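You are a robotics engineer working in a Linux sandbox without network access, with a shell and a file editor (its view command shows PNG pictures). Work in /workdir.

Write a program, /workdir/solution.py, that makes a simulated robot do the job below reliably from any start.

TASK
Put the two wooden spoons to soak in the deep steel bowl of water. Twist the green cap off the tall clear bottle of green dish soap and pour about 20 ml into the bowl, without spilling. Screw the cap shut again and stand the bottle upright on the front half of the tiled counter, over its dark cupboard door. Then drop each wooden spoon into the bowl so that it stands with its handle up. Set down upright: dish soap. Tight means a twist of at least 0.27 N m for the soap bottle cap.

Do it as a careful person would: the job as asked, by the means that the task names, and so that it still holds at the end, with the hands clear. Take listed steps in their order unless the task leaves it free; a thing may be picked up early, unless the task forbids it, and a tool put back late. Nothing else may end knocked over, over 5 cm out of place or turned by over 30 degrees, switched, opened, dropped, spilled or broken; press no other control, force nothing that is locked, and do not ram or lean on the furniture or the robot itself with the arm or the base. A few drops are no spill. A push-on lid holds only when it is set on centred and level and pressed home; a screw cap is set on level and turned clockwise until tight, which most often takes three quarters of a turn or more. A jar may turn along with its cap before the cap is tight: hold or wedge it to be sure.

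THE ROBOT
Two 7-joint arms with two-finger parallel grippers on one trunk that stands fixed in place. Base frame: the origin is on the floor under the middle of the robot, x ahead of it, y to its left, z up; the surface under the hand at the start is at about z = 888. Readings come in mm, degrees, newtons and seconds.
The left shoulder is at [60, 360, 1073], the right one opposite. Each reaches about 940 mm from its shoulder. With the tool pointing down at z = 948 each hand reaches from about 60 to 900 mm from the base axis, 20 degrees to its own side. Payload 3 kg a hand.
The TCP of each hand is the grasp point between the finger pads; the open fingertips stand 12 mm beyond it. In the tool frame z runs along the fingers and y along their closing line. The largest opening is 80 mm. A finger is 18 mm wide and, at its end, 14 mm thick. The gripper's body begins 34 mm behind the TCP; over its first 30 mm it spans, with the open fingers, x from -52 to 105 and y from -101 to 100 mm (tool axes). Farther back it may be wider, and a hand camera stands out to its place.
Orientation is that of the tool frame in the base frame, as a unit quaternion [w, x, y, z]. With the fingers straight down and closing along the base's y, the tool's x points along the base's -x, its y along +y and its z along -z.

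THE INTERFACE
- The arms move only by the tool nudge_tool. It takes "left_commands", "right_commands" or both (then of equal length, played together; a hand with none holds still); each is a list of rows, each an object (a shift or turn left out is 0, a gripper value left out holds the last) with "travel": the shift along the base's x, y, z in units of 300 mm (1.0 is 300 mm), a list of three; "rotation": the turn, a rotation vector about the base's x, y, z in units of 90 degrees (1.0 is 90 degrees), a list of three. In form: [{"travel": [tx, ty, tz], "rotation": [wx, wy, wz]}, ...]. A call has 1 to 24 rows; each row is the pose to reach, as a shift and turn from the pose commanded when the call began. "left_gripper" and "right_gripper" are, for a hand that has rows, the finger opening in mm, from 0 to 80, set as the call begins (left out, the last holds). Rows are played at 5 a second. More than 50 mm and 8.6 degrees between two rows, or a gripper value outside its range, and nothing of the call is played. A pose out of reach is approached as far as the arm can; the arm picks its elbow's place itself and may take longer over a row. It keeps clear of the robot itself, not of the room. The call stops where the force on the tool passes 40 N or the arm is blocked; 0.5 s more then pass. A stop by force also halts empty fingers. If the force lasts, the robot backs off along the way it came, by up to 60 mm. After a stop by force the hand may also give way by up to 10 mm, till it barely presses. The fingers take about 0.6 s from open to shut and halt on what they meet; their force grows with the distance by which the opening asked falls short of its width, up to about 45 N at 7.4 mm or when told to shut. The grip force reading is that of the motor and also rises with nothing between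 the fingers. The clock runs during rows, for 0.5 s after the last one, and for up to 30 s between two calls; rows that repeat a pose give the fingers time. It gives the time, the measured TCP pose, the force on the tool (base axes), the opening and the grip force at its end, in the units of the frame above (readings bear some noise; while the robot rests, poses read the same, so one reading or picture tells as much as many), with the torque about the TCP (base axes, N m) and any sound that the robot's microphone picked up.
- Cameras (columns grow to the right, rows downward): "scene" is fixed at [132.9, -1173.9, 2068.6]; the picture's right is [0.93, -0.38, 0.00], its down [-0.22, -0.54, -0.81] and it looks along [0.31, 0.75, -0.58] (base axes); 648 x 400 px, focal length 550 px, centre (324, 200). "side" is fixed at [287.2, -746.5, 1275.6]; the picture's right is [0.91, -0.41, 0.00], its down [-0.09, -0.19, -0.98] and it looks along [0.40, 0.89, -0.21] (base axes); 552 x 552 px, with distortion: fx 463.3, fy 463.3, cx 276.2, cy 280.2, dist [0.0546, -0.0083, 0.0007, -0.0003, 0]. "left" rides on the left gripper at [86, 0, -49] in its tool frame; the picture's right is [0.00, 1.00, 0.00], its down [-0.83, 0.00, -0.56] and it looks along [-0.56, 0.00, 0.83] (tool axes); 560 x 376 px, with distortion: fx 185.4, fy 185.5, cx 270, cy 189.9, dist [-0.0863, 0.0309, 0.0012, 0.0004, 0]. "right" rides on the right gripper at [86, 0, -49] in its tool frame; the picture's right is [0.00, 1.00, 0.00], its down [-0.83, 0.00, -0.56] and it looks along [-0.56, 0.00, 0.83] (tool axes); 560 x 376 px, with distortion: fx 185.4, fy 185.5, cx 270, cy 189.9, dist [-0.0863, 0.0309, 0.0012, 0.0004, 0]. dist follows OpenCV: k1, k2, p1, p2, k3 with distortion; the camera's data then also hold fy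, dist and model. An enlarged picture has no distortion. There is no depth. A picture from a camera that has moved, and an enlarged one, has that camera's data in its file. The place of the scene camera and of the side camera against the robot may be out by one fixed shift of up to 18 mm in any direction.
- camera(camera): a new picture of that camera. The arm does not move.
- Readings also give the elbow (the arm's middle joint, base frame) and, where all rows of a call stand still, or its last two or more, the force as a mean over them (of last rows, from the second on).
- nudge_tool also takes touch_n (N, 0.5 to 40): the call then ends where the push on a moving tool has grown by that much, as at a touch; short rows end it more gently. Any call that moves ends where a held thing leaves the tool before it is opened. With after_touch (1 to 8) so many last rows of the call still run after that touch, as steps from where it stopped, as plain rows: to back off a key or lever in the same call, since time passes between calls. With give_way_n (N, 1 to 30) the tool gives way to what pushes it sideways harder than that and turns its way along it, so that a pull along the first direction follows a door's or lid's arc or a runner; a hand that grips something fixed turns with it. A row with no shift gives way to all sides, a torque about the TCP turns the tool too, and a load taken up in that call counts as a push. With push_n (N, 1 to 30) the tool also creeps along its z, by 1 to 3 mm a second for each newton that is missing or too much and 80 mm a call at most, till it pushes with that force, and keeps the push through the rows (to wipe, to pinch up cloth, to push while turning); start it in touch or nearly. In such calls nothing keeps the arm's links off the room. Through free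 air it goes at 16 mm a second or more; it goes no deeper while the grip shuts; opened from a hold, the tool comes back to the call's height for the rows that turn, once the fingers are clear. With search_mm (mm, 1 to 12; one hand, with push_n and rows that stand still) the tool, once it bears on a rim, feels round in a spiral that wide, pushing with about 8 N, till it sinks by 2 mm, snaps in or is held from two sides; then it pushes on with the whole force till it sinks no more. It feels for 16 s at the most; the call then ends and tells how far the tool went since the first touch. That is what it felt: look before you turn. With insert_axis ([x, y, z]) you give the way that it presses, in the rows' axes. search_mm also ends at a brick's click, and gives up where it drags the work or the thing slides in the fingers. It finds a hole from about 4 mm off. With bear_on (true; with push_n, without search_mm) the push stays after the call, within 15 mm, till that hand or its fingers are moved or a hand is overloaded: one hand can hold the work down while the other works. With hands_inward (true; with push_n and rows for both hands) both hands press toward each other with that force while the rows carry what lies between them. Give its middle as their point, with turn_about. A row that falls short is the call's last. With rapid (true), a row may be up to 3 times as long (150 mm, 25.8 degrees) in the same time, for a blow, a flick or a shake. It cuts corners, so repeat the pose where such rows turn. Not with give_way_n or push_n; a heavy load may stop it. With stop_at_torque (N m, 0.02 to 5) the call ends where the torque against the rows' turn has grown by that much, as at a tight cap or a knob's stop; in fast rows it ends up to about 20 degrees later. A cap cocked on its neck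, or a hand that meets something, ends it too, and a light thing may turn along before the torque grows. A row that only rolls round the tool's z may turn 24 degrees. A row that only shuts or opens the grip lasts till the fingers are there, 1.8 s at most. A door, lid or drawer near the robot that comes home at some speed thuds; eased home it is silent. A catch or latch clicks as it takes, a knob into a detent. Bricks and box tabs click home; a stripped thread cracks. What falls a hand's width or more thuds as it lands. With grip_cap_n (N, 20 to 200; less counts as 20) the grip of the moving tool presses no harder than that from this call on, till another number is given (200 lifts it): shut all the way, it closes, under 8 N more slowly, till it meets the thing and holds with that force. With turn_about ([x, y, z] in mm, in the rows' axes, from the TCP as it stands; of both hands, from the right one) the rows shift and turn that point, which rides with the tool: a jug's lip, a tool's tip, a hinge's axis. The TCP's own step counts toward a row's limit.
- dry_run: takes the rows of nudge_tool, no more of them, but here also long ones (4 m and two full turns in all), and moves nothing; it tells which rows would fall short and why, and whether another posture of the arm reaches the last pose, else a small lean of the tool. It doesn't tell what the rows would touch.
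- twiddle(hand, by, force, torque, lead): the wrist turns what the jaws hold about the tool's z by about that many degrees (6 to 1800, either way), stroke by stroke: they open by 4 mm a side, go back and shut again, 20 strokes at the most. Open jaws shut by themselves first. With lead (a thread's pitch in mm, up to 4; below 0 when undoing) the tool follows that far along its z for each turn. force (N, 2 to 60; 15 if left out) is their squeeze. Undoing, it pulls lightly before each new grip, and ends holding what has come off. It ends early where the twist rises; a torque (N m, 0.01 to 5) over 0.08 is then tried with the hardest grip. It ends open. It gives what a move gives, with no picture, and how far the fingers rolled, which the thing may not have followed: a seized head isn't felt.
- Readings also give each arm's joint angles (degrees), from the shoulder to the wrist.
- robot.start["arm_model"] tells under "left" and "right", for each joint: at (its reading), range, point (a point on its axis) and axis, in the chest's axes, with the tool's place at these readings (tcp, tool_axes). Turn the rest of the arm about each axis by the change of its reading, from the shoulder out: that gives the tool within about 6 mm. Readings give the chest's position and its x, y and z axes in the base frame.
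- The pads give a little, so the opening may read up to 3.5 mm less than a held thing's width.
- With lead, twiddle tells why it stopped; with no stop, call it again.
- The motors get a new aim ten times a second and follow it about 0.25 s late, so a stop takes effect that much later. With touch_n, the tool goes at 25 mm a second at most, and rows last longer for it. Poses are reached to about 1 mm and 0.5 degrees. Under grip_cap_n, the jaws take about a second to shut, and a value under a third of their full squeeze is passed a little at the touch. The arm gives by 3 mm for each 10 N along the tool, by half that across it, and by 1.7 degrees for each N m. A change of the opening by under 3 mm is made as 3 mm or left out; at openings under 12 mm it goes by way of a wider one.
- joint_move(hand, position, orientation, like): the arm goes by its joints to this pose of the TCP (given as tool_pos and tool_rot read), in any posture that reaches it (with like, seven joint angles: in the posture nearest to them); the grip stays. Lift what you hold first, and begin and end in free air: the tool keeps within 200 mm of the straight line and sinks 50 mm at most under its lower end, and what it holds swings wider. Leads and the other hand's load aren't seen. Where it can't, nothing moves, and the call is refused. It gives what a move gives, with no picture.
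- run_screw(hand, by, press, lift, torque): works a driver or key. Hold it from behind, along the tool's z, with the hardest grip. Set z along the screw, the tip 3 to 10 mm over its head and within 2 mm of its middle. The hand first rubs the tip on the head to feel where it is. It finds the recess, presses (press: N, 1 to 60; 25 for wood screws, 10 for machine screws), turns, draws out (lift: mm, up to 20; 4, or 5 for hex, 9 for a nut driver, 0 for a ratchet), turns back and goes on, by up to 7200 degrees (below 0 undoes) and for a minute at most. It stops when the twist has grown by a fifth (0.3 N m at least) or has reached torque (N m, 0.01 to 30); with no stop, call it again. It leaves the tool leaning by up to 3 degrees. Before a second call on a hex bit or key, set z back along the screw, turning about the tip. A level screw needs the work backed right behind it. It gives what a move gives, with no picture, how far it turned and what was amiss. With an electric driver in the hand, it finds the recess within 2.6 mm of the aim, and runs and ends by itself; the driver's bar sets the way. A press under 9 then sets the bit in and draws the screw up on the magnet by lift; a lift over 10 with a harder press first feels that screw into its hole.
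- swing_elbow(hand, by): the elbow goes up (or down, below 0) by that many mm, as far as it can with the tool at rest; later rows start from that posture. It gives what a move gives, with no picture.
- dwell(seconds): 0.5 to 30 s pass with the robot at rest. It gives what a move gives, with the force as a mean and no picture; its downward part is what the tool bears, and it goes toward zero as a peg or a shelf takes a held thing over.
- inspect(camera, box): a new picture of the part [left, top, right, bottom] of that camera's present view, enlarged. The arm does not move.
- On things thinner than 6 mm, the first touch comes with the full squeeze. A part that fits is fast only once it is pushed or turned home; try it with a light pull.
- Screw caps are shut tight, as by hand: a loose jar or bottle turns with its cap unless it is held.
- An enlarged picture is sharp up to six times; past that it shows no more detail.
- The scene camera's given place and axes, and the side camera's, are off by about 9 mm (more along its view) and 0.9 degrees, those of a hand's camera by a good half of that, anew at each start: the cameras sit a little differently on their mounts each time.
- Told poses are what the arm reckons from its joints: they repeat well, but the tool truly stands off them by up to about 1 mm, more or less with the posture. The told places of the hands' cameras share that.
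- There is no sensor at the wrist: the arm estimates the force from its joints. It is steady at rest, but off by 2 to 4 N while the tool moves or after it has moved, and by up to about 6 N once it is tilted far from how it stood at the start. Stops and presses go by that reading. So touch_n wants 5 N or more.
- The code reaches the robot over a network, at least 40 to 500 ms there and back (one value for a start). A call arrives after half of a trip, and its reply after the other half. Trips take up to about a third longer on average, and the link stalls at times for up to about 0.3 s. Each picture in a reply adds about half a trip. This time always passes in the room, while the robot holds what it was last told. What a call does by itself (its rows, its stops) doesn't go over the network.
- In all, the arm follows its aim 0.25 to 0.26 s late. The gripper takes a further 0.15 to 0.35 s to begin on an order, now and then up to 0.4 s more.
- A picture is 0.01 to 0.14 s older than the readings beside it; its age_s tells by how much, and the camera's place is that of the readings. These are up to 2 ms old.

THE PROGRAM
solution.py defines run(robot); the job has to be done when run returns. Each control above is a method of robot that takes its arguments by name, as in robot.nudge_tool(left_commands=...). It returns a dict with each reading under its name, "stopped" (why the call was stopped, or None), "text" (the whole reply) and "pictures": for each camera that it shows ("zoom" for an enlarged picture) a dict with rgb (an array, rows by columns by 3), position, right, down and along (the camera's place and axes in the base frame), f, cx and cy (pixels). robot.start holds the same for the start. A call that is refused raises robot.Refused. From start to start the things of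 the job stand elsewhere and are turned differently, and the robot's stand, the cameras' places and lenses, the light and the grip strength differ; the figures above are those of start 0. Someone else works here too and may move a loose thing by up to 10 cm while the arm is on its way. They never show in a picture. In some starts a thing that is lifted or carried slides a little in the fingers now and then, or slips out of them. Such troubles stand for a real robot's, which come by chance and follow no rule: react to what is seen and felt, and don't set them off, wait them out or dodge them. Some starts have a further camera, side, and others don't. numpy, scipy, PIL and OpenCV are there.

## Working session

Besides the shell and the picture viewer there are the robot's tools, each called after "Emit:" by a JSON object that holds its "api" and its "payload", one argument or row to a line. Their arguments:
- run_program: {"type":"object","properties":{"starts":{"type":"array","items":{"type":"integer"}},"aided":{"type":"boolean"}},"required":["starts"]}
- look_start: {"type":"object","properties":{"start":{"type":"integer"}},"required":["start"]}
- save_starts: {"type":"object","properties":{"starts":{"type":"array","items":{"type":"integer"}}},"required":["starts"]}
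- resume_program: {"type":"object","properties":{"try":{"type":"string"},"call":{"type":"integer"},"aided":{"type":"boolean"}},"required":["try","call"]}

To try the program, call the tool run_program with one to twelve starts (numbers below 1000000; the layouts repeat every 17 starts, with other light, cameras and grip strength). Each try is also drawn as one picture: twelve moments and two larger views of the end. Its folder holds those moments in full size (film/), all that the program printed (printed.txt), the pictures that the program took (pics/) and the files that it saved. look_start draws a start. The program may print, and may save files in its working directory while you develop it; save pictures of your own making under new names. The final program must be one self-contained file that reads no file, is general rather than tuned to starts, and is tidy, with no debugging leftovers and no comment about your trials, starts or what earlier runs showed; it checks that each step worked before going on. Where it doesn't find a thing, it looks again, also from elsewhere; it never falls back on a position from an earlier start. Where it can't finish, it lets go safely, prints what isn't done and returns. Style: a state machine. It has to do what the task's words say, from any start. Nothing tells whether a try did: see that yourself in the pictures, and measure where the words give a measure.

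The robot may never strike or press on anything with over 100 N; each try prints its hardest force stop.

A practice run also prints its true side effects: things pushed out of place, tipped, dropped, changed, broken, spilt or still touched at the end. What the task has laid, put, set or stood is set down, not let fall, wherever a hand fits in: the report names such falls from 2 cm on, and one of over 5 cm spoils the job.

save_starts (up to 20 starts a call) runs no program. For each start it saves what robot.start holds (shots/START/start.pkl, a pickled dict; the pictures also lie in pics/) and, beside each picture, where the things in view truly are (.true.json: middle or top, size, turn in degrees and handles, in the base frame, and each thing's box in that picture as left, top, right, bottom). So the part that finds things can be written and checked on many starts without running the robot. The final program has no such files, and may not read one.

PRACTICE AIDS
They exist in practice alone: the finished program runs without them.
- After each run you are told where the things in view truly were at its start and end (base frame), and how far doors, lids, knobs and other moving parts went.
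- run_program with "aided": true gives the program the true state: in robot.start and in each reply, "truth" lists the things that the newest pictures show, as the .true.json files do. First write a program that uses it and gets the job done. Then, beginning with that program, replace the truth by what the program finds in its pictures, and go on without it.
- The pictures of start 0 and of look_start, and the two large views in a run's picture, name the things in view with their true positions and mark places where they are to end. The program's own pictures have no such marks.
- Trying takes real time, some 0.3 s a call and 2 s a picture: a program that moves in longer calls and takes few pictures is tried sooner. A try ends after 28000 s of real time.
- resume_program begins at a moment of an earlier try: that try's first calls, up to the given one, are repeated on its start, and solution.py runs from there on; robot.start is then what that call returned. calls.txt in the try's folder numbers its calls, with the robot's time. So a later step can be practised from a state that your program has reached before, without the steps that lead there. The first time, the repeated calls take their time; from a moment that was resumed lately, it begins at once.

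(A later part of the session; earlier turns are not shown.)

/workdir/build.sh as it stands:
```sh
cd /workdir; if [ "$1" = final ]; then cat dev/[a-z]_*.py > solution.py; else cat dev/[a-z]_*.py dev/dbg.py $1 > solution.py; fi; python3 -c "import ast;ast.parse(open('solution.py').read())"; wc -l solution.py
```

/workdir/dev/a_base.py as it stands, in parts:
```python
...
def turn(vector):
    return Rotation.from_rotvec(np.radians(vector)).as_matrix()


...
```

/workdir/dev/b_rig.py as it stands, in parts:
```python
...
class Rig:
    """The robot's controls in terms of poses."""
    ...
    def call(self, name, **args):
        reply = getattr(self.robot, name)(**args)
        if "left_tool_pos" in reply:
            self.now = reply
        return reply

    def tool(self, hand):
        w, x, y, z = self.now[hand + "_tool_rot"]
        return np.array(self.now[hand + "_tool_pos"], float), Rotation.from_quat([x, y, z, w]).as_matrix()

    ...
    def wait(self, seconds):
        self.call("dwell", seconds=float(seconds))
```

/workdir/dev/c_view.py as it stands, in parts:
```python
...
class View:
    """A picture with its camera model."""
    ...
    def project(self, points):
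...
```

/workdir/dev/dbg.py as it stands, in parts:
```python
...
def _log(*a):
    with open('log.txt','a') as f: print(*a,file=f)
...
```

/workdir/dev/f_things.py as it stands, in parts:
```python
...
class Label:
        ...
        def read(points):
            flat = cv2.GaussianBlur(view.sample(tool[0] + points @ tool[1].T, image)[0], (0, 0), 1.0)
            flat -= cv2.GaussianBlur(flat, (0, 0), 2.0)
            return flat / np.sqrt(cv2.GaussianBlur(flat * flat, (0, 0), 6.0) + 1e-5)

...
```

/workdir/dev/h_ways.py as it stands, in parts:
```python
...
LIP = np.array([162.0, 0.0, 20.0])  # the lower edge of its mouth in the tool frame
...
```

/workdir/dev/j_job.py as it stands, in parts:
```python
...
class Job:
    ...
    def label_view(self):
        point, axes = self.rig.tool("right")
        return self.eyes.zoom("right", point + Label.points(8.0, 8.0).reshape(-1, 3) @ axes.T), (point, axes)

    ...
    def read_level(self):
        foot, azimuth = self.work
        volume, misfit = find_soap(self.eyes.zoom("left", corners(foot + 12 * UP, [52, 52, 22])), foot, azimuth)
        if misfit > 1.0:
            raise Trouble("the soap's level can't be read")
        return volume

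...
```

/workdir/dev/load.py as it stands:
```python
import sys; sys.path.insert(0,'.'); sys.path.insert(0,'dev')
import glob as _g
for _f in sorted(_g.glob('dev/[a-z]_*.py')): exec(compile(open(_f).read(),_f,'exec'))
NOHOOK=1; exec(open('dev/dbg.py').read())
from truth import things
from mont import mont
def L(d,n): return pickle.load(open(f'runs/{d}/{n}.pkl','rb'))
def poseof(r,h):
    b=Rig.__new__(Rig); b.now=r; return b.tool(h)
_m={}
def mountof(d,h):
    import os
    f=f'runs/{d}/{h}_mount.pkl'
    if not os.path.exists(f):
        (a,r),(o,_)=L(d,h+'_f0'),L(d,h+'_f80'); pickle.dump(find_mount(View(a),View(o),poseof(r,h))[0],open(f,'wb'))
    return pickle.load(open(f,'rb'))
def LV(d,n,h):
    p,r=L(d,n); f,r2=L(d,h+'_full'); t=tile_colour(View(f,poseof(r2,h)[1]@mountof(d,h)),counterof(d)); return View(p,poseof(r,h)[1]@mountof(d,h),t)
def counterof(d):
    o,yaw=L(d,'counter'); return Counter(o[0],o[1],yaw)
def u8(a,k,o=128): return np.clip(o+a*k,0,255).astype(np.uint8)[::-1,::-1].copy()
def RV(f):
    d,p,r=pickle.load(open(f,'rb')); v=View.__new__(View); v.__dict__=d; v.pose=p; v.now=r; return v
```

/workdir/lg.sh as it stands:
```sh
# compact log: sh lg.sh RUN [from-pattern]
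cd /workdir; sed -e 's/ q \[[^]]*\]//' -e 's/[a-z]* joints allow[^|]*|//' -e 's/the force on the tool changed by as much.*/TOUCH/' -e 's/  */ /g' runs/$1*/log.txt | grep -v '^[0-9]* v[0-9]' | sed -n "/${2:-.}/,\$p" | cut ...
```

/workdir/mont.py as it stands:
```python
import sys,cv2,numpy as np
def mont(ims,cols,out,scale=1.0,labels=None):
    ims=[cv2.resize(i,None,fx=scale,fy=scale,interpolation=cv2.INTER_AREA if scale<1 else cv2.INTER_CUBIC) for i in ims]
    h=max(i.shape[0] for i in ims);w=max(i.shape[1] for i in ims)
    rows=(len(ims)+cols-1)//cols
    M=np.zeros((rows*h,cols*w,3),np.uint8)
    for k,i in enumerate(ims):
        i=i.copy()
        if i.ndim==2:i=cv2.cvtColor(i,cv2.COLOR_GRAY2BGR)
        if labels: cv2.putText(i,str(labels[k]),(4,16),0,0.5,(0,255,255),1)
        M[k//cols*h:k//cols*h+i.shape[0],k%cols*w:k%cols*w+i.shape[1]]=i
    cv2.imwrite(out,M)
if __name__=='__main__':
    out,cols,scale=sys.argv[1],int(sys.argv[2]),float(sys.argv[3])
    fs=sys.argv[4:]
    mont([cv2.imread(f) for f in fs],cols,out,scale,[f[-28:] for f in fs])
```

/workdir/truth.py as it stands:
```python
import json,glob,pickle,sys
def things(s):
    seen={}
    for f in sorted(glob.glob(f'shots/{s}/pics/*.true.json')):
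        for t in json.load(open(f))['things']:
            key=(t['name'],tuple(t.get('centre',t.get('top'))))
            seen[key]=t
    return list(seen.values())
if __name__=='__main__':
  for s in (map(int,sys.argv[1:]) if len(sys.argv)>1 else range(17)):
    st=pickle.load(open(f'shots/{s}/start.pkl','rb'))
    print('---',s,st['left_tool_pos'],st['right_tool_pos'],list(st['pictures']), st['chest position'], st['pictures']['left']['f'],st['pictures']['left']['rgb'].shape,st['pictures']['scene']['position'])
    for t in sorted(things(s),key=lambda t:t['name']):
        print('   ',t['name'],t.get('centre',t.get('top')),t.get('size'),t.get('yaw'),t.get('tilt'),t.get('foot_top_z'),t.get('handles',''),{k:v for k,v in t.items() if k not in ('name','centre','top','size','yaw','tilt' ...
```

Emit:
{"api": "run_program", "payload": {
  "starts": [1],
  "aided": true
}}

```text
start 1: the program crashed; ended at 152 s after 82 calls; force stops 0; side effects: dish soap tipped; dish soap is still touched; dish soap/cap is still touched; picture: runs/017_start1/film.png
truly, at the start (base frame, mm): dish soap bottle middle [571.0, 267.0, 1019.0], turned 27.0 degrees; mixer bowl middle [738.0, -137.0, 835.0], turned -90.0 degrees; tiled counter top [630.0, 250.0, 888.0], turned -90.0 degrees; wooden spoon middle [544.0, -145.0, 896.0], turned 74.0 degrees; wooden spoon middle [789.0, 136.0, 896.0], turned -171.0 degrees; soap bottle cap middle [571.0, 267.0, 1148.0], turned 27.0 degrees; bottle cap middle [847.0, 368.0, 1118.0], turned -90.0 degrees; microwave timer dial middle [670.0, 707.0, 1397.0], turned to 0.0 degrees (shut 0.0, open 300.0); microwave power dial middle [670.0, 707.0, 1494.0], turned to 180.0 degrees (shut 0.0, open 180.0)
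truly, at the end (base frame, mm): dish soap bottle middle [748.0, -230.0, 1046.0], turned 110.0 degrees; mixer bowl middle [737.0, -137.0, 835.0], turned -90.0 degrees; tiled counter top [630.0, 250.0, 888.0], turned -90.0 degrees; wooden spoon middle [544.0, -145.0, 896.0], turned 74.0 degrees; wooden spoon middle [789.0, 136.0, 896.0], turned -171.0 degrees; soap bottle cap middle [486.0, 437.0, 1030.0], turned -88.0 degrees; hand sink cold tap middle [879.0, -163.0, 947.0], turned to 0.0 degrees (shut 0.0, open 90.0); hand sink hot tap middle [879.0, -59.0, 947.0], turned to 0.0 degrees (shut 0.0, open 90.0); small water jug middle [711.0, 668.0, 915.0], turned 60.0 degrees; plug-in night light middle [1028.0, -447.0, 1105.0], turned -90.0 degrees; almond milk bottle middle [847.0, 368.0, 1000.0], turned -90.0 degrees; bottle cap middle [847.0, 368.0, 1118.0], turned -90.0 degrees
truly, parts that move: microwave timer dial turns from 0 (shut) to 300 (open) degrees: 0 at the start, 0 to 0 on the way, 0 at the end; microwave power dial turns from 0 (shut) to 180 (open) degrees: 180 at the start, 180 to 180 on the way, 180 at the end; hand sink cold tap turns from 0 (shut) to 90 (open) degrees: 0 at the start, 0 to 0 on the way, 0 at the end; hand sink hot tap turns from 0 (shut) to 90 (open) degrees: 0 at the start, 0 to 0 on the way, 0 at the end; hand soap pump slides from 0 (shut) to 13 (open) mm: -0 at the start, -0 to -0 on the way, -0 at the end
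tilt 103.46304932019298 103.34368960918917 spent 4.200000000000003
poured 60.316704938505275 60.316704938505275 59.34102701655999 wanted 17.0
Traceback (most recent call last):
  File "solution.py", line 1302, in run
    state = getattr(job, state)()
  File "solution.py", line 1374, in g
    return f(self,*a,**k)
  File "solution.py", line 1210, in pour
    self.bring(way["lifted"], way["away"], way["near"], step=30, swing=6)
    ~~~~~~~~~~^^^^^^^^^^^^^^^^^^^^^^^^^^^^^^^^^^^^^^^^^^^^^^^^^^^^^^^^^^^
  File "solution.py", line 1185, in bring
    raise Trouble("the bottle's label is not to be seen")
<run_path>.Trouble: the bottle's label is not to be seen
```

```bash
cd /workdir; sh lg.sh 017 place_bottle | grep -v "^ truth" | grep -v "nudge . \[" 
```

```text
===== place_bottle 24
 find_cap ([569.2 265.6 888. ], 0.82) 0.0s
 find_cap ([569.7 266.1 888. ], 0.82) 0.0s
 find_yaw (25.32, 0.88) 0.3s
 find_front 25.32 0.0s
30 t34 nudge l {'left_gripper': 70.0} [ 569.1 266.9 1180.1 -45.1 -0. ] F [ 1.8 -0.6 1.1] w 69.9 
31 t37 nudge l {'touch_n': 8} [ 569.8 266.2 1149.8 -45.1 -0. ] F [0.3 0.4 1.4] w 69.9 
32 t39 nudge l {'left_gripper': 0.0} [ 569.7 266.1 1150.1 -45. -0. ] F [ 1.3 -0.5 1. ] w 30.7 
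35 t44 nudge l {'touch_n': 6} [ 622.4 344.2 1150.1 9.8 0.2] F [0.8 0. 1.9] w 30.7 stopped in row 6 (left hand): TOUCH
36 t46 nudge l {'left_gripper': 70.0} [ 622.4 344.2 1150.1 9.8 0.2] F [ 0.8 -0.1 1.8] w 69.6 
 find_cap ([621.7 346.4 888. ], 0.93) 0.0s
 find_yaw (81.66, 0.85) 0.3s
 find_front 441.66 0.0s
===== hold_bottle 40
41 t56 nudge r {'right_gripper': 80.0} [608.6 263.1 988.3 -98.2 -90.1] F [-3.8 2.6 0.9] w 79.5 
 find_cap ([621.9 346.4 888. ], 0.94) 0.0s
45 t62 nudge r {'right_gripper': 0.0} [621.2 338. 987.9 -98.5 -90.1] F [-3.3 0.4 1.2] w 38.5 
===== open_bottle 45
 find_cap ([620.7 346.7 888. ], 0.93) 0.0s
48 t66 nudge l {'left_gripper': 70.0} [ 620.8 346.9 1180.4 -45.2 0.1] F [2.5 0.9 0.2] w 69.6 
49 t68 nudge l {'touch_n': 8} [ 620.4 346.9 1149.8 -45.2 0. ] F [ 0.3 -0.2 0.1] w 69.6 
50 t70 nudge l {'left_gripper': 0.0} [ 620.6 347. 1150. -45.3 0. ] F [ 0.9 -0.2 0.7] w 30.3 
51 t93 twidd l {'by': -720, 'force': 45, 'torque': 1.0, 'lead': -3.3} [ 621.2 346.6 1158. 94.8 -0. ] F [1.5 1. 0.1] w 30.3 fingers rolled: -320.0 | strokes: 3 | stopped: it has come off its thread and
53 t94 nudge l {'touch_n': 9} [ 621. 347. 1178.1 94.8 -0. ] F [ 1.1 1.3 -1.2] w 30.3 
 find_soap (60.32, 0.38) 0.2s
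===== pour 56
 label ([-3. -0.1 2.2], -3.46, 0.73) 4.1s
 label ([-2.9 0.1 2.2], -3.52, 0.72) 0.3s
 label ([-3.4 -0.5 3.2], -3.38, 0.57) 2.4s
 label ([-3.5 -0.3 2.7], -3.41, 0.57) 2.9s
 label ([-2.5 -0.6 2.5], -3.54, 0.54) 0.4s
PRINT tilt 103.46 103.34 spent 4.20
68 t130 dwell r {'seconds': 5.799999999999997} [ 776.5 -283.1 1029.7 -70.3 16.8] F [-0.5 0. -1.7] w 38.5 
 label ([-2.9 -0.1 2.2], -3.38, 0.85) 0.2s
73 t141 nudge r {'touch_n': 6} [620.9 336.4 990.5 -98. -86.5] F [-2.8 2.6 1.8] w 38.5 
 label ([-2.5 -0.3 1.8], -3.52, 0.85) 0.2s
75 t142 nudge r {'right_gripper': 50.0} [620.8 336.4 990.5 -98.5 -86.4] F [-2.3 2.5 2.2] w 50.3 
77 t145 nudge r {'right_gripper': 0.0} [620.4 338.4 988.1 -98.2 -90.2] F [-1.4 2.8 1.3] w 38.5 
 label ([ 0.1 -0.3 0.1], 0.12, 0.95) 0.1s
 find_soap (59.34, 0.41) 0.1s
PRINT poured 60.32 60.32 59.34 wanted 17.00
===== pour 79
 label ([ 0.1 -0.3 0.1], 0.12, 0.25) 2.2s
```

```bash
cd /workdir && sh lg.sh 017 '= pour' | sed -e "s/(' spoon'[^)]*),*//g" -e "s/('le cap'[^)]*),*//g" | cut -c1-130; cat > /tmp/a.py <<'E'
exec(open('dev/load.py').read())
import glob
fs=sorted(glob.glob('runs/017_start1/v*label_view.pkl'))
mont([RV(f).rgb[...,::-1] for f in (fs[0],fs[1],fs[5],fs[-2],fs[-1])],5,'v/a.png',0.7)
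E
python3 /tmp/a.py
```

```text
===== pour 56
57 t106 nudge r [ 726.5 -173.5 1058.5 -70.1 -50. ] F [-0.9 1. -1.4] w 38.5 
58 t108 nudge r [ 753.9 -247.9 1043.7 -70. -35.1] F [-0.3 0.7 -0.6] w 38.5 
 truth [('bottle', [744.0, -220.0, 1052.0], 110.0, 51),   ]
 label ([-3. -0.1 2.2], -3.46, 0.73) 4.1s
60 t112 nudge r [ 753.8 -247.9 1048.2 -70.1 -31.5] F [-0.1 0.2 -2. ] w 38.5 
 truth [('bottle', [744.0, -219.0, 1055.0], 110.0, 55),   ]
 label ([-2.9 0.1 2.2], -3.52, 0.72) 0.3s
62 t115 nudge r [ 779.2 -290.4 999. -69.5 5.5] F [-1. 0.5 -2.1] w 38.5 
 truth [('bottle', [769.0, -264.0, 986.0], -76.0, 92),   ]
 label ([-3.4 -0.5 3.2], -3.38, 0.57) 2.4s
64 t118 nudge r [ 776.7 -287.5 1016.6 -70.2 11.9] F [0.3 1.1 0.5] w 38.5 
 truth [('bottle', [768.0, -262.0, 1001.0], -67.0, 98),   ]
 label ([-3.5 -0.3 2.7], -3.41, 0.57) 2.9s
66 t123 nudge r [ 776.5 -283. 1029.8 -70.3 16.9] F [-0.3 0.2 -1.8] w 38.5 
 truth [('bottle', [767.0, -259.0, 1012.0], -71.0, 103),   ]
 label ([-2.5 -0.6 2.5], -3.54, 0.54) 0.4s
PRINT tilt 103.46 103.34 spent 4.20
68 t130 dwell r {'seconds': 5.799999999999997} [ 776.5 -283.1 1029.7 -70.3 16.8] F [-0.5 0. -1.7] w 38.5 
69 t134 nudge r [ 669.7 42.6 1067.6 -78. -72.3] F [-2.5 0.9 -0.9] w 38.5 
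70 t137 nudge r [ 620. 336.6 1041.3 -98.7 -86.1] F [-2.2 2.7 -0.2] w 38.5 
71 t138 nudge r [ 620.7 336.1 1008.2 -98.1 -86.5] F [-1.6 1.2 0.2] w 38.5 
 truth [('bottle', [622.0, 348.0, 1037.0], 82.0, 0),   ]
 label ([-2.9 -0.1 2.2], -3.38, 0.85) 0.2s
73 t141 nudge r {'touch_n': 6} [620.9 336.4 990.5 -98. -86.5] F [-2.8 2.6 1.8] w 38.5 
 truth [('bottle', [622.0, 348.0, 1019.0], 82.0, 0),   ]
 label ([-2.5 -0.3 1.8], -3.52, 0.85) 0.2s
75 t142 nudge r {'right_gripper': 50.0} [620.8 336.4 990.5 -98.5 -86.4] F [-2.3 2.5 2.2] w 50.3 
76 t144 nudge r [620.4 338.4 988.1 -98.2 -90.2] F [-1.6 3.2 1.1] w 50.3 
77 t145 nudge r {'right_gripper': 0.0} [620.4 338.4 988.1 -98.2 -90.2] F [-1.4 2.8 1.3] w 38.5 
 truth [('bottle', [622.0, 348.0, 1019.0], 81.0, 0),   ]
 label ([ 0.1 -0.3 0.1], 0.12, 0.95) 0.1s
 truth [('bottle', [622.0, 348.0, 1019.0], 81.0, 0),   ]
 find_soap (59.34, 0.41) 0.1s
PRINT poured 60.32 60.32 59.34 wanted 17.00
===== pour 79
80 t150 nudge r [ 725.7 -173.1 1057.1 -69.9 -50.3] F [-1.3 0.9 -1.3] w 39.6 
81 t152 nudge r [ 755. -249.1 1045.1 -70. -34.9] F [ 0.4 -0.1 -1.8] w 39.6 
 truth [('bottle', [748.0, -230.0, 1046.0], 110.0, 55),   ]
 label ([ 0.1 -0.3 0.1], 0.12, 0.25) 2.2s
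```

View /workdir/v/a.png

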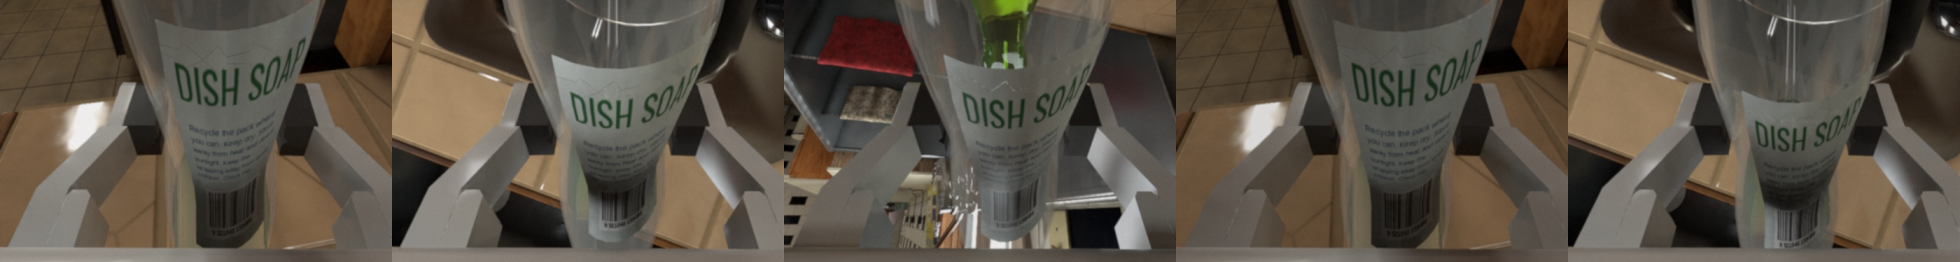

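```bash
cd /workdir && ls runs/017_start1/film runs/011_start1/film; cat > /tmp/a.py <<'E'
exec(open('dev/load.py').read())
import glob
fs=sorted(glob.glob('runs/017_start1/v*read_level.pkl'))
mont([RV(f).rgb[...,::-1] for f in fs]+[cv2.imread(f) for f in sorted(glob.glob('runs/017_start1/film/*'))[8:12]],3,'v/a.png',0.9)
E
python3 /tmp/a.py; ls dev/old; grep -n "def side\|def pour\|tilt" -r dev/old/*.py | head -20
```

```text
runs/011_start1/film:
00_0s.png
01_12s.png
02_24s.png
03_43s.png
04_57s.png
05_68s.png
06_100s.png
07_122s.png
08_140s.png
09_172s.png
10_193s.png
11_250s.png

runs/017_start1/film:
00_0s.png
01_12s.png
02_24s.png
03_31s.png
04_42s.png
05_56s.png
06_68s.png
07_99s.png
08_112s.png
09_118s.png
10_137s.png
11_152s.png
a_base.py
b_rig.py
c_view.py
d_room.py
e1.py
e2.py
e3.py
e4.py
e5.py
e6.py
e7.py
e8.py
e_spoons.py
f_things.py
kin0.py
lib0.py
t1.py
t10.py
t11.py
t12.py
t13.py
t14.py
t2.py
t3.py
t4.py
t5.py
t6.py
t7.py
t8.py
t9.py
dev/old/a_base.py:52:def sideways(azimuth, pitch=0.0):
dev/old/e5.py:22:        b.wait(T); R=b.pose('right')[1]; print(k+1,th,T,'tilt %.2f'%np.degrees(np.arccos(R[2,0])),s,extra(b.now))
dev/old/f_things.py:73:    def __init__(self, centre, tilt):
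dev/old/f_things.py:74:        self.centre, self.axes = centre, turn([*tilt, 0])
dev/old/f_things.py:96:        for tilt in ((0, 0), (8, 0), (-8, 0), (0, 8), (0, -8)):
dev/old/f_things.py:97:            ring = Bowl(np.zeros(3), tilt).rim()
dev/old/f_things.py:99:            best = max(best, (match, *centre, *tilt))
dev/old/kin0.py:30:def side(az,pitch=0):
dev/old/t7.py:15:            cv2.line(im,f(*a[:2]),f(*b[:2]),(0,100,200),3); cv2.circle(im,f(*(c+h*115)[:2]),12,(0,100,200),-1); out.append((int(c[0]),int(c[1]),int(t['yaw']),t['tilt']))
```

View /workdir/v/a.png

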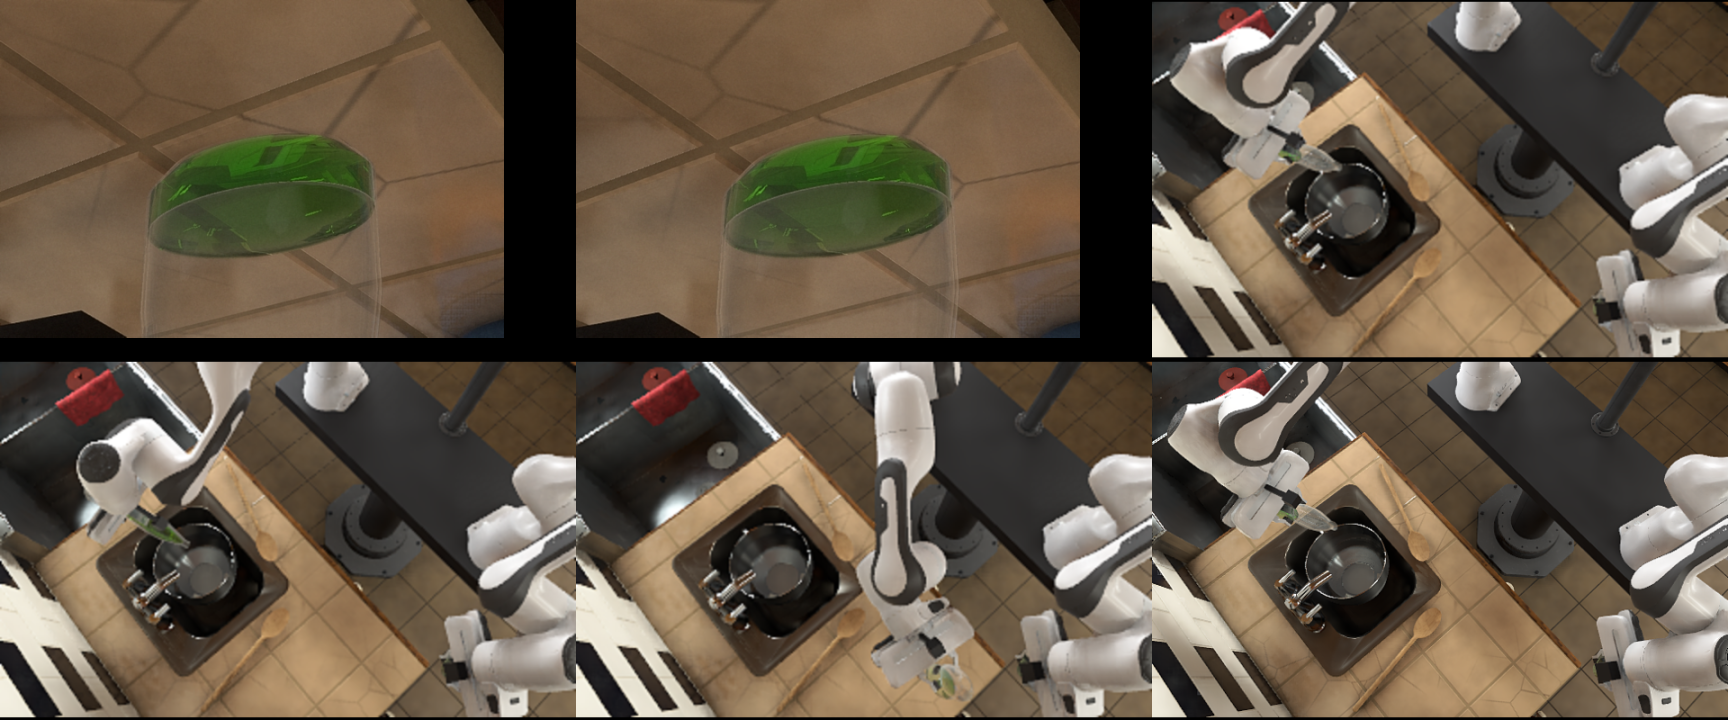

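```bash
cd /workdir && cat dev/old/e5.py | cut -c1-220; cat runs/006_start0/printed.txt | cut -c1-250 | head -30; cat runs/007_start0/printed.txt | cut -c1-250 | head -20
```

```text
def run(robot):
    b=Rig(robot)
    B=np.array([631,208,888.])
    home=b.aim['right']; capoff=b.aim['left']
    lip=np.array([162,0,20.])
    r=b.call('dry_run',right_commands=[{'travel':[0,0,0.2]},{'travel':[2,0,0.2]}]); print(r['text'],list(r))
    def obs(el,rng=300):
        R=downward(-20,max(0,50-el))
        return B+[0,0,15]-heading(-20)*rng*np.cos(np.radians(el))+UP*rng*np.sin(np.radians(el))-R@CAMERA_AT,R
    b.move('left',(B+[0,0,320],capoff[1]),(obs(45,350)[0]+[0,0,100],downward(-20)))
    b.move('left',obs(45,350),rest=3); rep(b,'left'); pic=dcam(b,'left','o45'); dzoom(b,'left',pic,B+[0,0,12],[35,40,15],'m45')
    b.move('left',obs(20,300),rest=3); rep(b,'left'); pic=dcam(b,'left'); dzoom(b,'left',pic,B+[0,0,12],[35,40,15],'m20')
    b.move('left',obs(30,300),rest=3); rep(b,'left'); pic=dcam(b,'left','o30'); dzoom(b,'left',pic,B+[0,0,12],[35,40,15],'m0')
    L=np.array([720,-195,970.])
    def pose(th,L=L):
        R=sideways(90,th); return L-R@lip,R
    way=[(home[0]+UP*50,home[1]),pose(20,L+[-60,140,250]),pose(55,L+[-20,30,150]),pose(80,L+[0,0,40]),pose(92)]
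    for k,(th,T) in enumerate([(98,3),(100,3),(100,10),(101,3),(102,3),(103,3),(104,3),(104,10),(105,3),(106,3),(107,3),(108,3),(110,3)]):
        s=b.move('right',*way); 
        if k==0: rep(b,'right',s)
        s=b.play('right',[pose(a) for a in np.linspace(92,th,9)[1:]]+[pose(th)]*2)
        b.wait(T); R=b.pose('right')[1]; print(k+1,th,T,'tilt %.2f'%np.degrees(np.arccos(R[2,0])),s,extra(b.now))
        b.play('right',[pose(a) for a in np.linspace(th,92,4)[1:]])
        b.move('right',*way[::-1],(home[0]+UP*8,home[1])); b.move('right',home,step=4,rest=3)
        dzoom(b,'left',pic,B+[0,0,12],[35,40,15],'m%d'%(k+1))
        if k%4==0: ptruth(b.call('camera',camera='scene'),('dish soap bottle','mixer bowl'))
    rep(b,'right')
lip [162.11  -0.86  19.91]
 left t 69.0 p [432.3, 281.3, 1002.5] F [1.3, 2.5, 1.5] T [-0.03, 0.1, -0.1] w 30.4 45.1 q [-18.4, -40.2, 42.5, 169.1, 135.1, 24.1, -117.5]
 left t 71.1 p [433.2, 279.9, 1072.2] F [3.1, 1.1, 1.3] T [-0.06, 0.21, -0.1] w 30.4 45.1 q [-4.0, -45.8, 29.6, 168.3, 109.1, 14.0, -93.7]
 left t 73.6 p [432.1, 280.5, 1181.5] F [2.3, 1.1, 2.3] T [0.01, 0.39, -0.11] w 30.4 44.8 q [-5.9, -59.8, 21.8, 166.7, 64.9, 24.9, -54.2]
 right t 78.7 p [642.7, -206.6, 1064.8] F [-1.2, -0.1, -3.4] T [0.08, -0.29, -0.13] w 38.6 45.1 q [-17.9, 4.7, 22.3, 124.7, 76.8, 52.6, 61.8]
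 right t 80.1 p [664.2, -337.4, 1031.1] F [-1.1, 0.6, -0.6] T [-0.28, -0.13, -0.09] w 38.6 45.4 q [-18.3, 9.2, 14.7, 116.9, 35.3, 50.7, 83.9]
 right t 82.6 p [659.5, -348.6, 996.6] F [-0.5, 1.1, -2.2] T [-0.06, -0.05, 0.05] w 38.6 45.6 q [-11.7, 12.0, 11.3, 115.7, 8.8, 49.6, 103.8]
 right t 83.8 p [659.9, -348.8, 970.7] F [1.0, -0.1, -3.3] T [0.08, 0.18, 0.03] w 38.6 45.8 q [-9.8, 14.7, 10.2, 115.5, 3.2, 48.4, 108.1]
 left t 87.7 p [523.6, -189.6, 1019.0] F [2.3, 2.3, 2.3] T [-0.27, 0.41, -0.26] w 30.4 44.9 q [-94.9, -43.4, 149.8, 80.8, 133.6, -27.2, -94.4]
85 clock: 88.9
clock: 96.8 right t 96.8 p [660.1, -348.3, 970.3] F [0.5, -0.1, -1.3] T [-0.04, 0.06, 0.14] w 38.6 45.7 q [-9.6, 14.9, 10.1, 115.3, 2.6, 48.7, 108.1]
88 clock: 99.3
clock: 107.4 right t 107.4 p [660.4, -349.3, 979.5] F [0.5, 1.5, -1.3] T [-0.07, 0.27, -0.13] w 38.6 44.9 q [-8.4, 14.4, 9.5, 114.3, -0.3, 50.7, 111.0]
90 clock: 109.6
clock: 117.6 right t 117.6 p [660.4, -347.1, 984.7] F [2.2, 1.3, -3.1] T [-0.25, 0.31, 0.15] w 38.6 45.1 q [-7.2, 14.3, 9.0, 113.1, -3.1, 52.8, 113.6]
92 clock: 119.7
clock: 127.7 right t 127.7 p [660.5, -346.7, 991.3] F [-0.7, 1.2, -2.2] T [-0.18, 0.0, 0.07] w 38.6 44.9 q [-6.6, 14.2, 8.7, 112.2, -4.8, 54.6, 114.9]
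94 clock: 129.9
clock: 137.8 right t 137.8 p [661.1, -346.5, 995.5] F [1.1, 1.5, -3.6] T [-0.3, 0.29, 0.12] w 38.6 45.1 q [-5.7, 14.2, 8.4, 111.4, -7.1, 56.0, 116.4]
96 clock: 139.9
clock: 147.9 right t 147.9 p [661.8, -344.7, 1001.6] F [0.8, 1.1, -2.7] T [-0.23, 0.23, 0.12] w 38.6 44.9 q [-4.8, 14.5, 8.2, 109.7, -8.9, 58.7, 117.9]
98 clock: 150.1
clock: 158.0 right t 158.0 p [661.5, -343.7, 1007.7] F [3.2, 1.4, -4.6] T [-0.43, 0.55, 0.01] w 38.6 44.8 q [-4.0, 14.6, 8.0, 108.5, -10.6, 60.9, 119.3]
100 clock: 160.1
clock: 168.1 right t 168.1 p [662.4, -341.7, 1012.7] F [1.8, 1.6, -1.3] T [-0.4, 0.32, 0.0] w 38.6 45.1 q [6.3, 14.9, -2.3, 107.0, -9.6, 62.8, 118.9]
102 clock: 170.2
clock: 178.2 right t 178.2 p [663.5, -340.2, 1018.7] F [1.7, 1.4, -1.9] T [-0.16, 0.38, -0.11] w 38.6 45.5 q [12.1, 15.1, -7.9, 106.0, -9.7, 64.2, 118.7]
105 clock: 180.9
clock: 188.8 right t 188.8 p [663.6, -338.2, 1025.6] F [-0.1, 4.0, -4.3] T [-0.47, 0.18, 0.06] w 38.6 44.8 q [24.4, 16.4, -20.4, 104.3, -8.9, 66.6, 118.7]
110 clock: 192.1
right hand would fall short: row 2 (row 2: the arm is stretched; short by 418.0 mm and 0.0 degrees; no clear posture reaches the last pose from here) ['stopped', 'text', 'right hand would fall short', 'truth', 'pictures']
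 left t 66.2 p [482.6, 261.4, 1109.4] F [0.4, 1.9, 0.7] T [-0.21, 0.01, 0.13] w 30.4 45.0 q [14, -24, -1, 139, 0, 60, -6]
 left t 68.7 p [458.7, 270.6, 1006.2] F [1.8, 0.6, 1.6] T [-0.05, 0.25, 0.19] w 30.4 45.4 q [18, -28, -6, 169, 5, 9, -13]
 left t 70.8 p [478.5, 263.6, 1037.0] F [1.9, 1.5, 0.1] T [-0.15, 0.36, -0.11] w 30.4 45.3 q [15, -26, -3, 158, 3, 29, -10]
None right t 76.6 p [720.5, -356.5, 996.7] F [1.8, 0.9, -2.9] T [-0.23, 0.34, 0.04] w 38.6 44.6 q [0, 23, 1, 98, -3, 59, 92]
1 98 3 tilt 97.70 None clock: 82.9
      ('bottle', [631.0, 209.0, 1021.0], 70.0, 0) ('r bowl', [737.0, -188.0, 835.0], -90.0, 8)
2 100 3 tilt 100.06 None clock: 103.1
3 100 10 tilt 99.82 None clock: 130.2
4 101 3 tilt 100.87 None clock: 150.3
5 102 3 tilt 101.85 None clock: 170.6
      ('bottle', [631.0, 208.0, 1021.0], 70.0, 0) ('r bowl', [737.0, -188.0, 835.0], -89.0, 8)
6 103 3 tilt 102.91 None clock: 190.9
7 104 3 tilt 104.06 None clock: 211.2
8 104 10 tilt 104.22 None clock: 238.6
9 105 3 tilt 104.78 None clock: 258.8
      ('bottle', [631.0, 209.0, 1022.0], 70.0, 1) ('r bowl', [735.0, -188.0, 835.0], -88.0, 9)
10 106 3 tilt 105.94 None clock: 279.2
11 107 3 tilt 106.91 None clock: 299.3
12 108 3 tilt 107.90 None clock: 319.4
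```

```bash
cd /workdir && cat > /tmp/x.py <<'E'
def run(robot):
    rig=Rig(robot); rig.yaw={'left':-33,'right':-70}
    p,ax=rig.tool('right'); lip=p+ax@(turn([0,3.5,0])@LIP+[-3,0,2.3])
    v=View(rig.call('camera',camera='scene')['pictures']['scene']); c=v.project(lip-[0,20,25]); box=[int(c[0]-45),int(c[1]-28),int(c[0]+45),int(c[1]+28)]
    for i in range(9):
        r=rig.call('inspect',camera='scene',box=box); _log(i,r.get('clock'),rig.now['clock']); rig.wait(2)
E
sh build.sh /tmp/x.py
```

```text
1384 solution.py
```

Emit:
{"api": "resume_program", "payload": {
  "try": "017_start1",
  "call": 66
}}

```text
start 1: the program ran to its end; ended at 148 s after 19 calls; force stops 0; side effects: dish soap tipped; dish soap is still touched; dish soap/cap is still touched; picture: runs/018_start1/film.png
truly, at the start (base frame, mm): dish soap bottle middle [571.0, 267.0, 1019.0], turned 27.0 degrees; mixer bowl middle [738.0, -137.0, 835.0], turned -90.0 degrees; tiled counter top [630.0, 250.0, 888.0], turned -90.0 degrees; wooden spoon middle [544.0, -145.0, 896.0], turned 74.0 degrees; wooden spoon middle [789.0, 136.0, 896.0], turned -171.0 degrees; soap bottle cap middle [571.0, 267.0, 1148.0], turned 27.0 degrees; bottle cap middle [847.0, 368.0, 1118.0], turned -90.0 degrees; microwave timer dial middle [670.0, 707.0, 1397.0], turned to 0.0 degrees (shut 0.0, open 300.0); microwave power dial middle [670.0, 707.0, 1494.0], turned to 180.0 degrees (shut 0.0, open 180.0)
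truly, at the end (base frame, mm): dish soap bottle middle [767.0, -259.0, 1012.0], turned -71.0 degrees; mixer bowl middle [737.0, -137.0, 835.0], turned -90.0 degrees; tiled counter top [630.0, 250.0, 888.0], turned -90.0 degrees; wooden spoon middle [544.0, -145.0, 896.0], turned 74.0 degrees; wooden spoon middle [789.0, 136.0, 896.0], turned -171.0 degrees; soap bottle cap middle [486.0, 437.0, 1030.0], turned -88.0 degrees; hand sink cold tap middle [879.0, -163.0, 947.0], turned to 0.0 degrees (shut 0.0, open 90.0); hand sink hot tap middle [879.0, -59.0, 947.0], turned to 0.0 degrees (shut 0.0, open 90.0); plug-in night light middle [1028.0, -447.0, 1105.0], turned -90.0 degrees; small water jug middle [711.0, 668.0, 915.0], turned 60.0 degrees; almond milk bottle middle [847.0, 368.0, 1000.0], turned -90.0 degrees; bottle cap middle [847.0, 368.0, 1118.0], turned -90.0 degrees
truly, parts that move: microwave timer dial turns from 0 (shut) to 300 (open) degrees: 0 at the start, 0 to 0 on the way, 0 at the end; microwave power dial turns from 0 (shut) to 180 (open) degrees: 180 at the start, 180 to 180 on the way, 180 at the end; hand sink cold tap turns from 0 (shut) to 90 (open) degrees: 0 at the start, 0 to 0 on the way, 0 at the end; hand sink hot tap turns from 0 (shut) to 90 (open) degrees: 0 at the start, 0 to 0 on the way, 0 at the end; hand soap pump slides from 0 (shut) to 13 (open) mm: -0 at the start, -0 to -0 on the way, -0 at the end
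```

```bash
cd /workdir && python3 mont.py v/a.png 3 0.9 $(ls runs/018_start1/pics/*zoom.png | tail -9); grep -v dwell runs/018_start1/log.txt
```

```text
0 None 122.7
1 None 125.6
2 None 128.4
3 None 131.2
4 None 133.9
5 None 136.7
6 None 139.5
7 None 142.3
8 None 145.0
```

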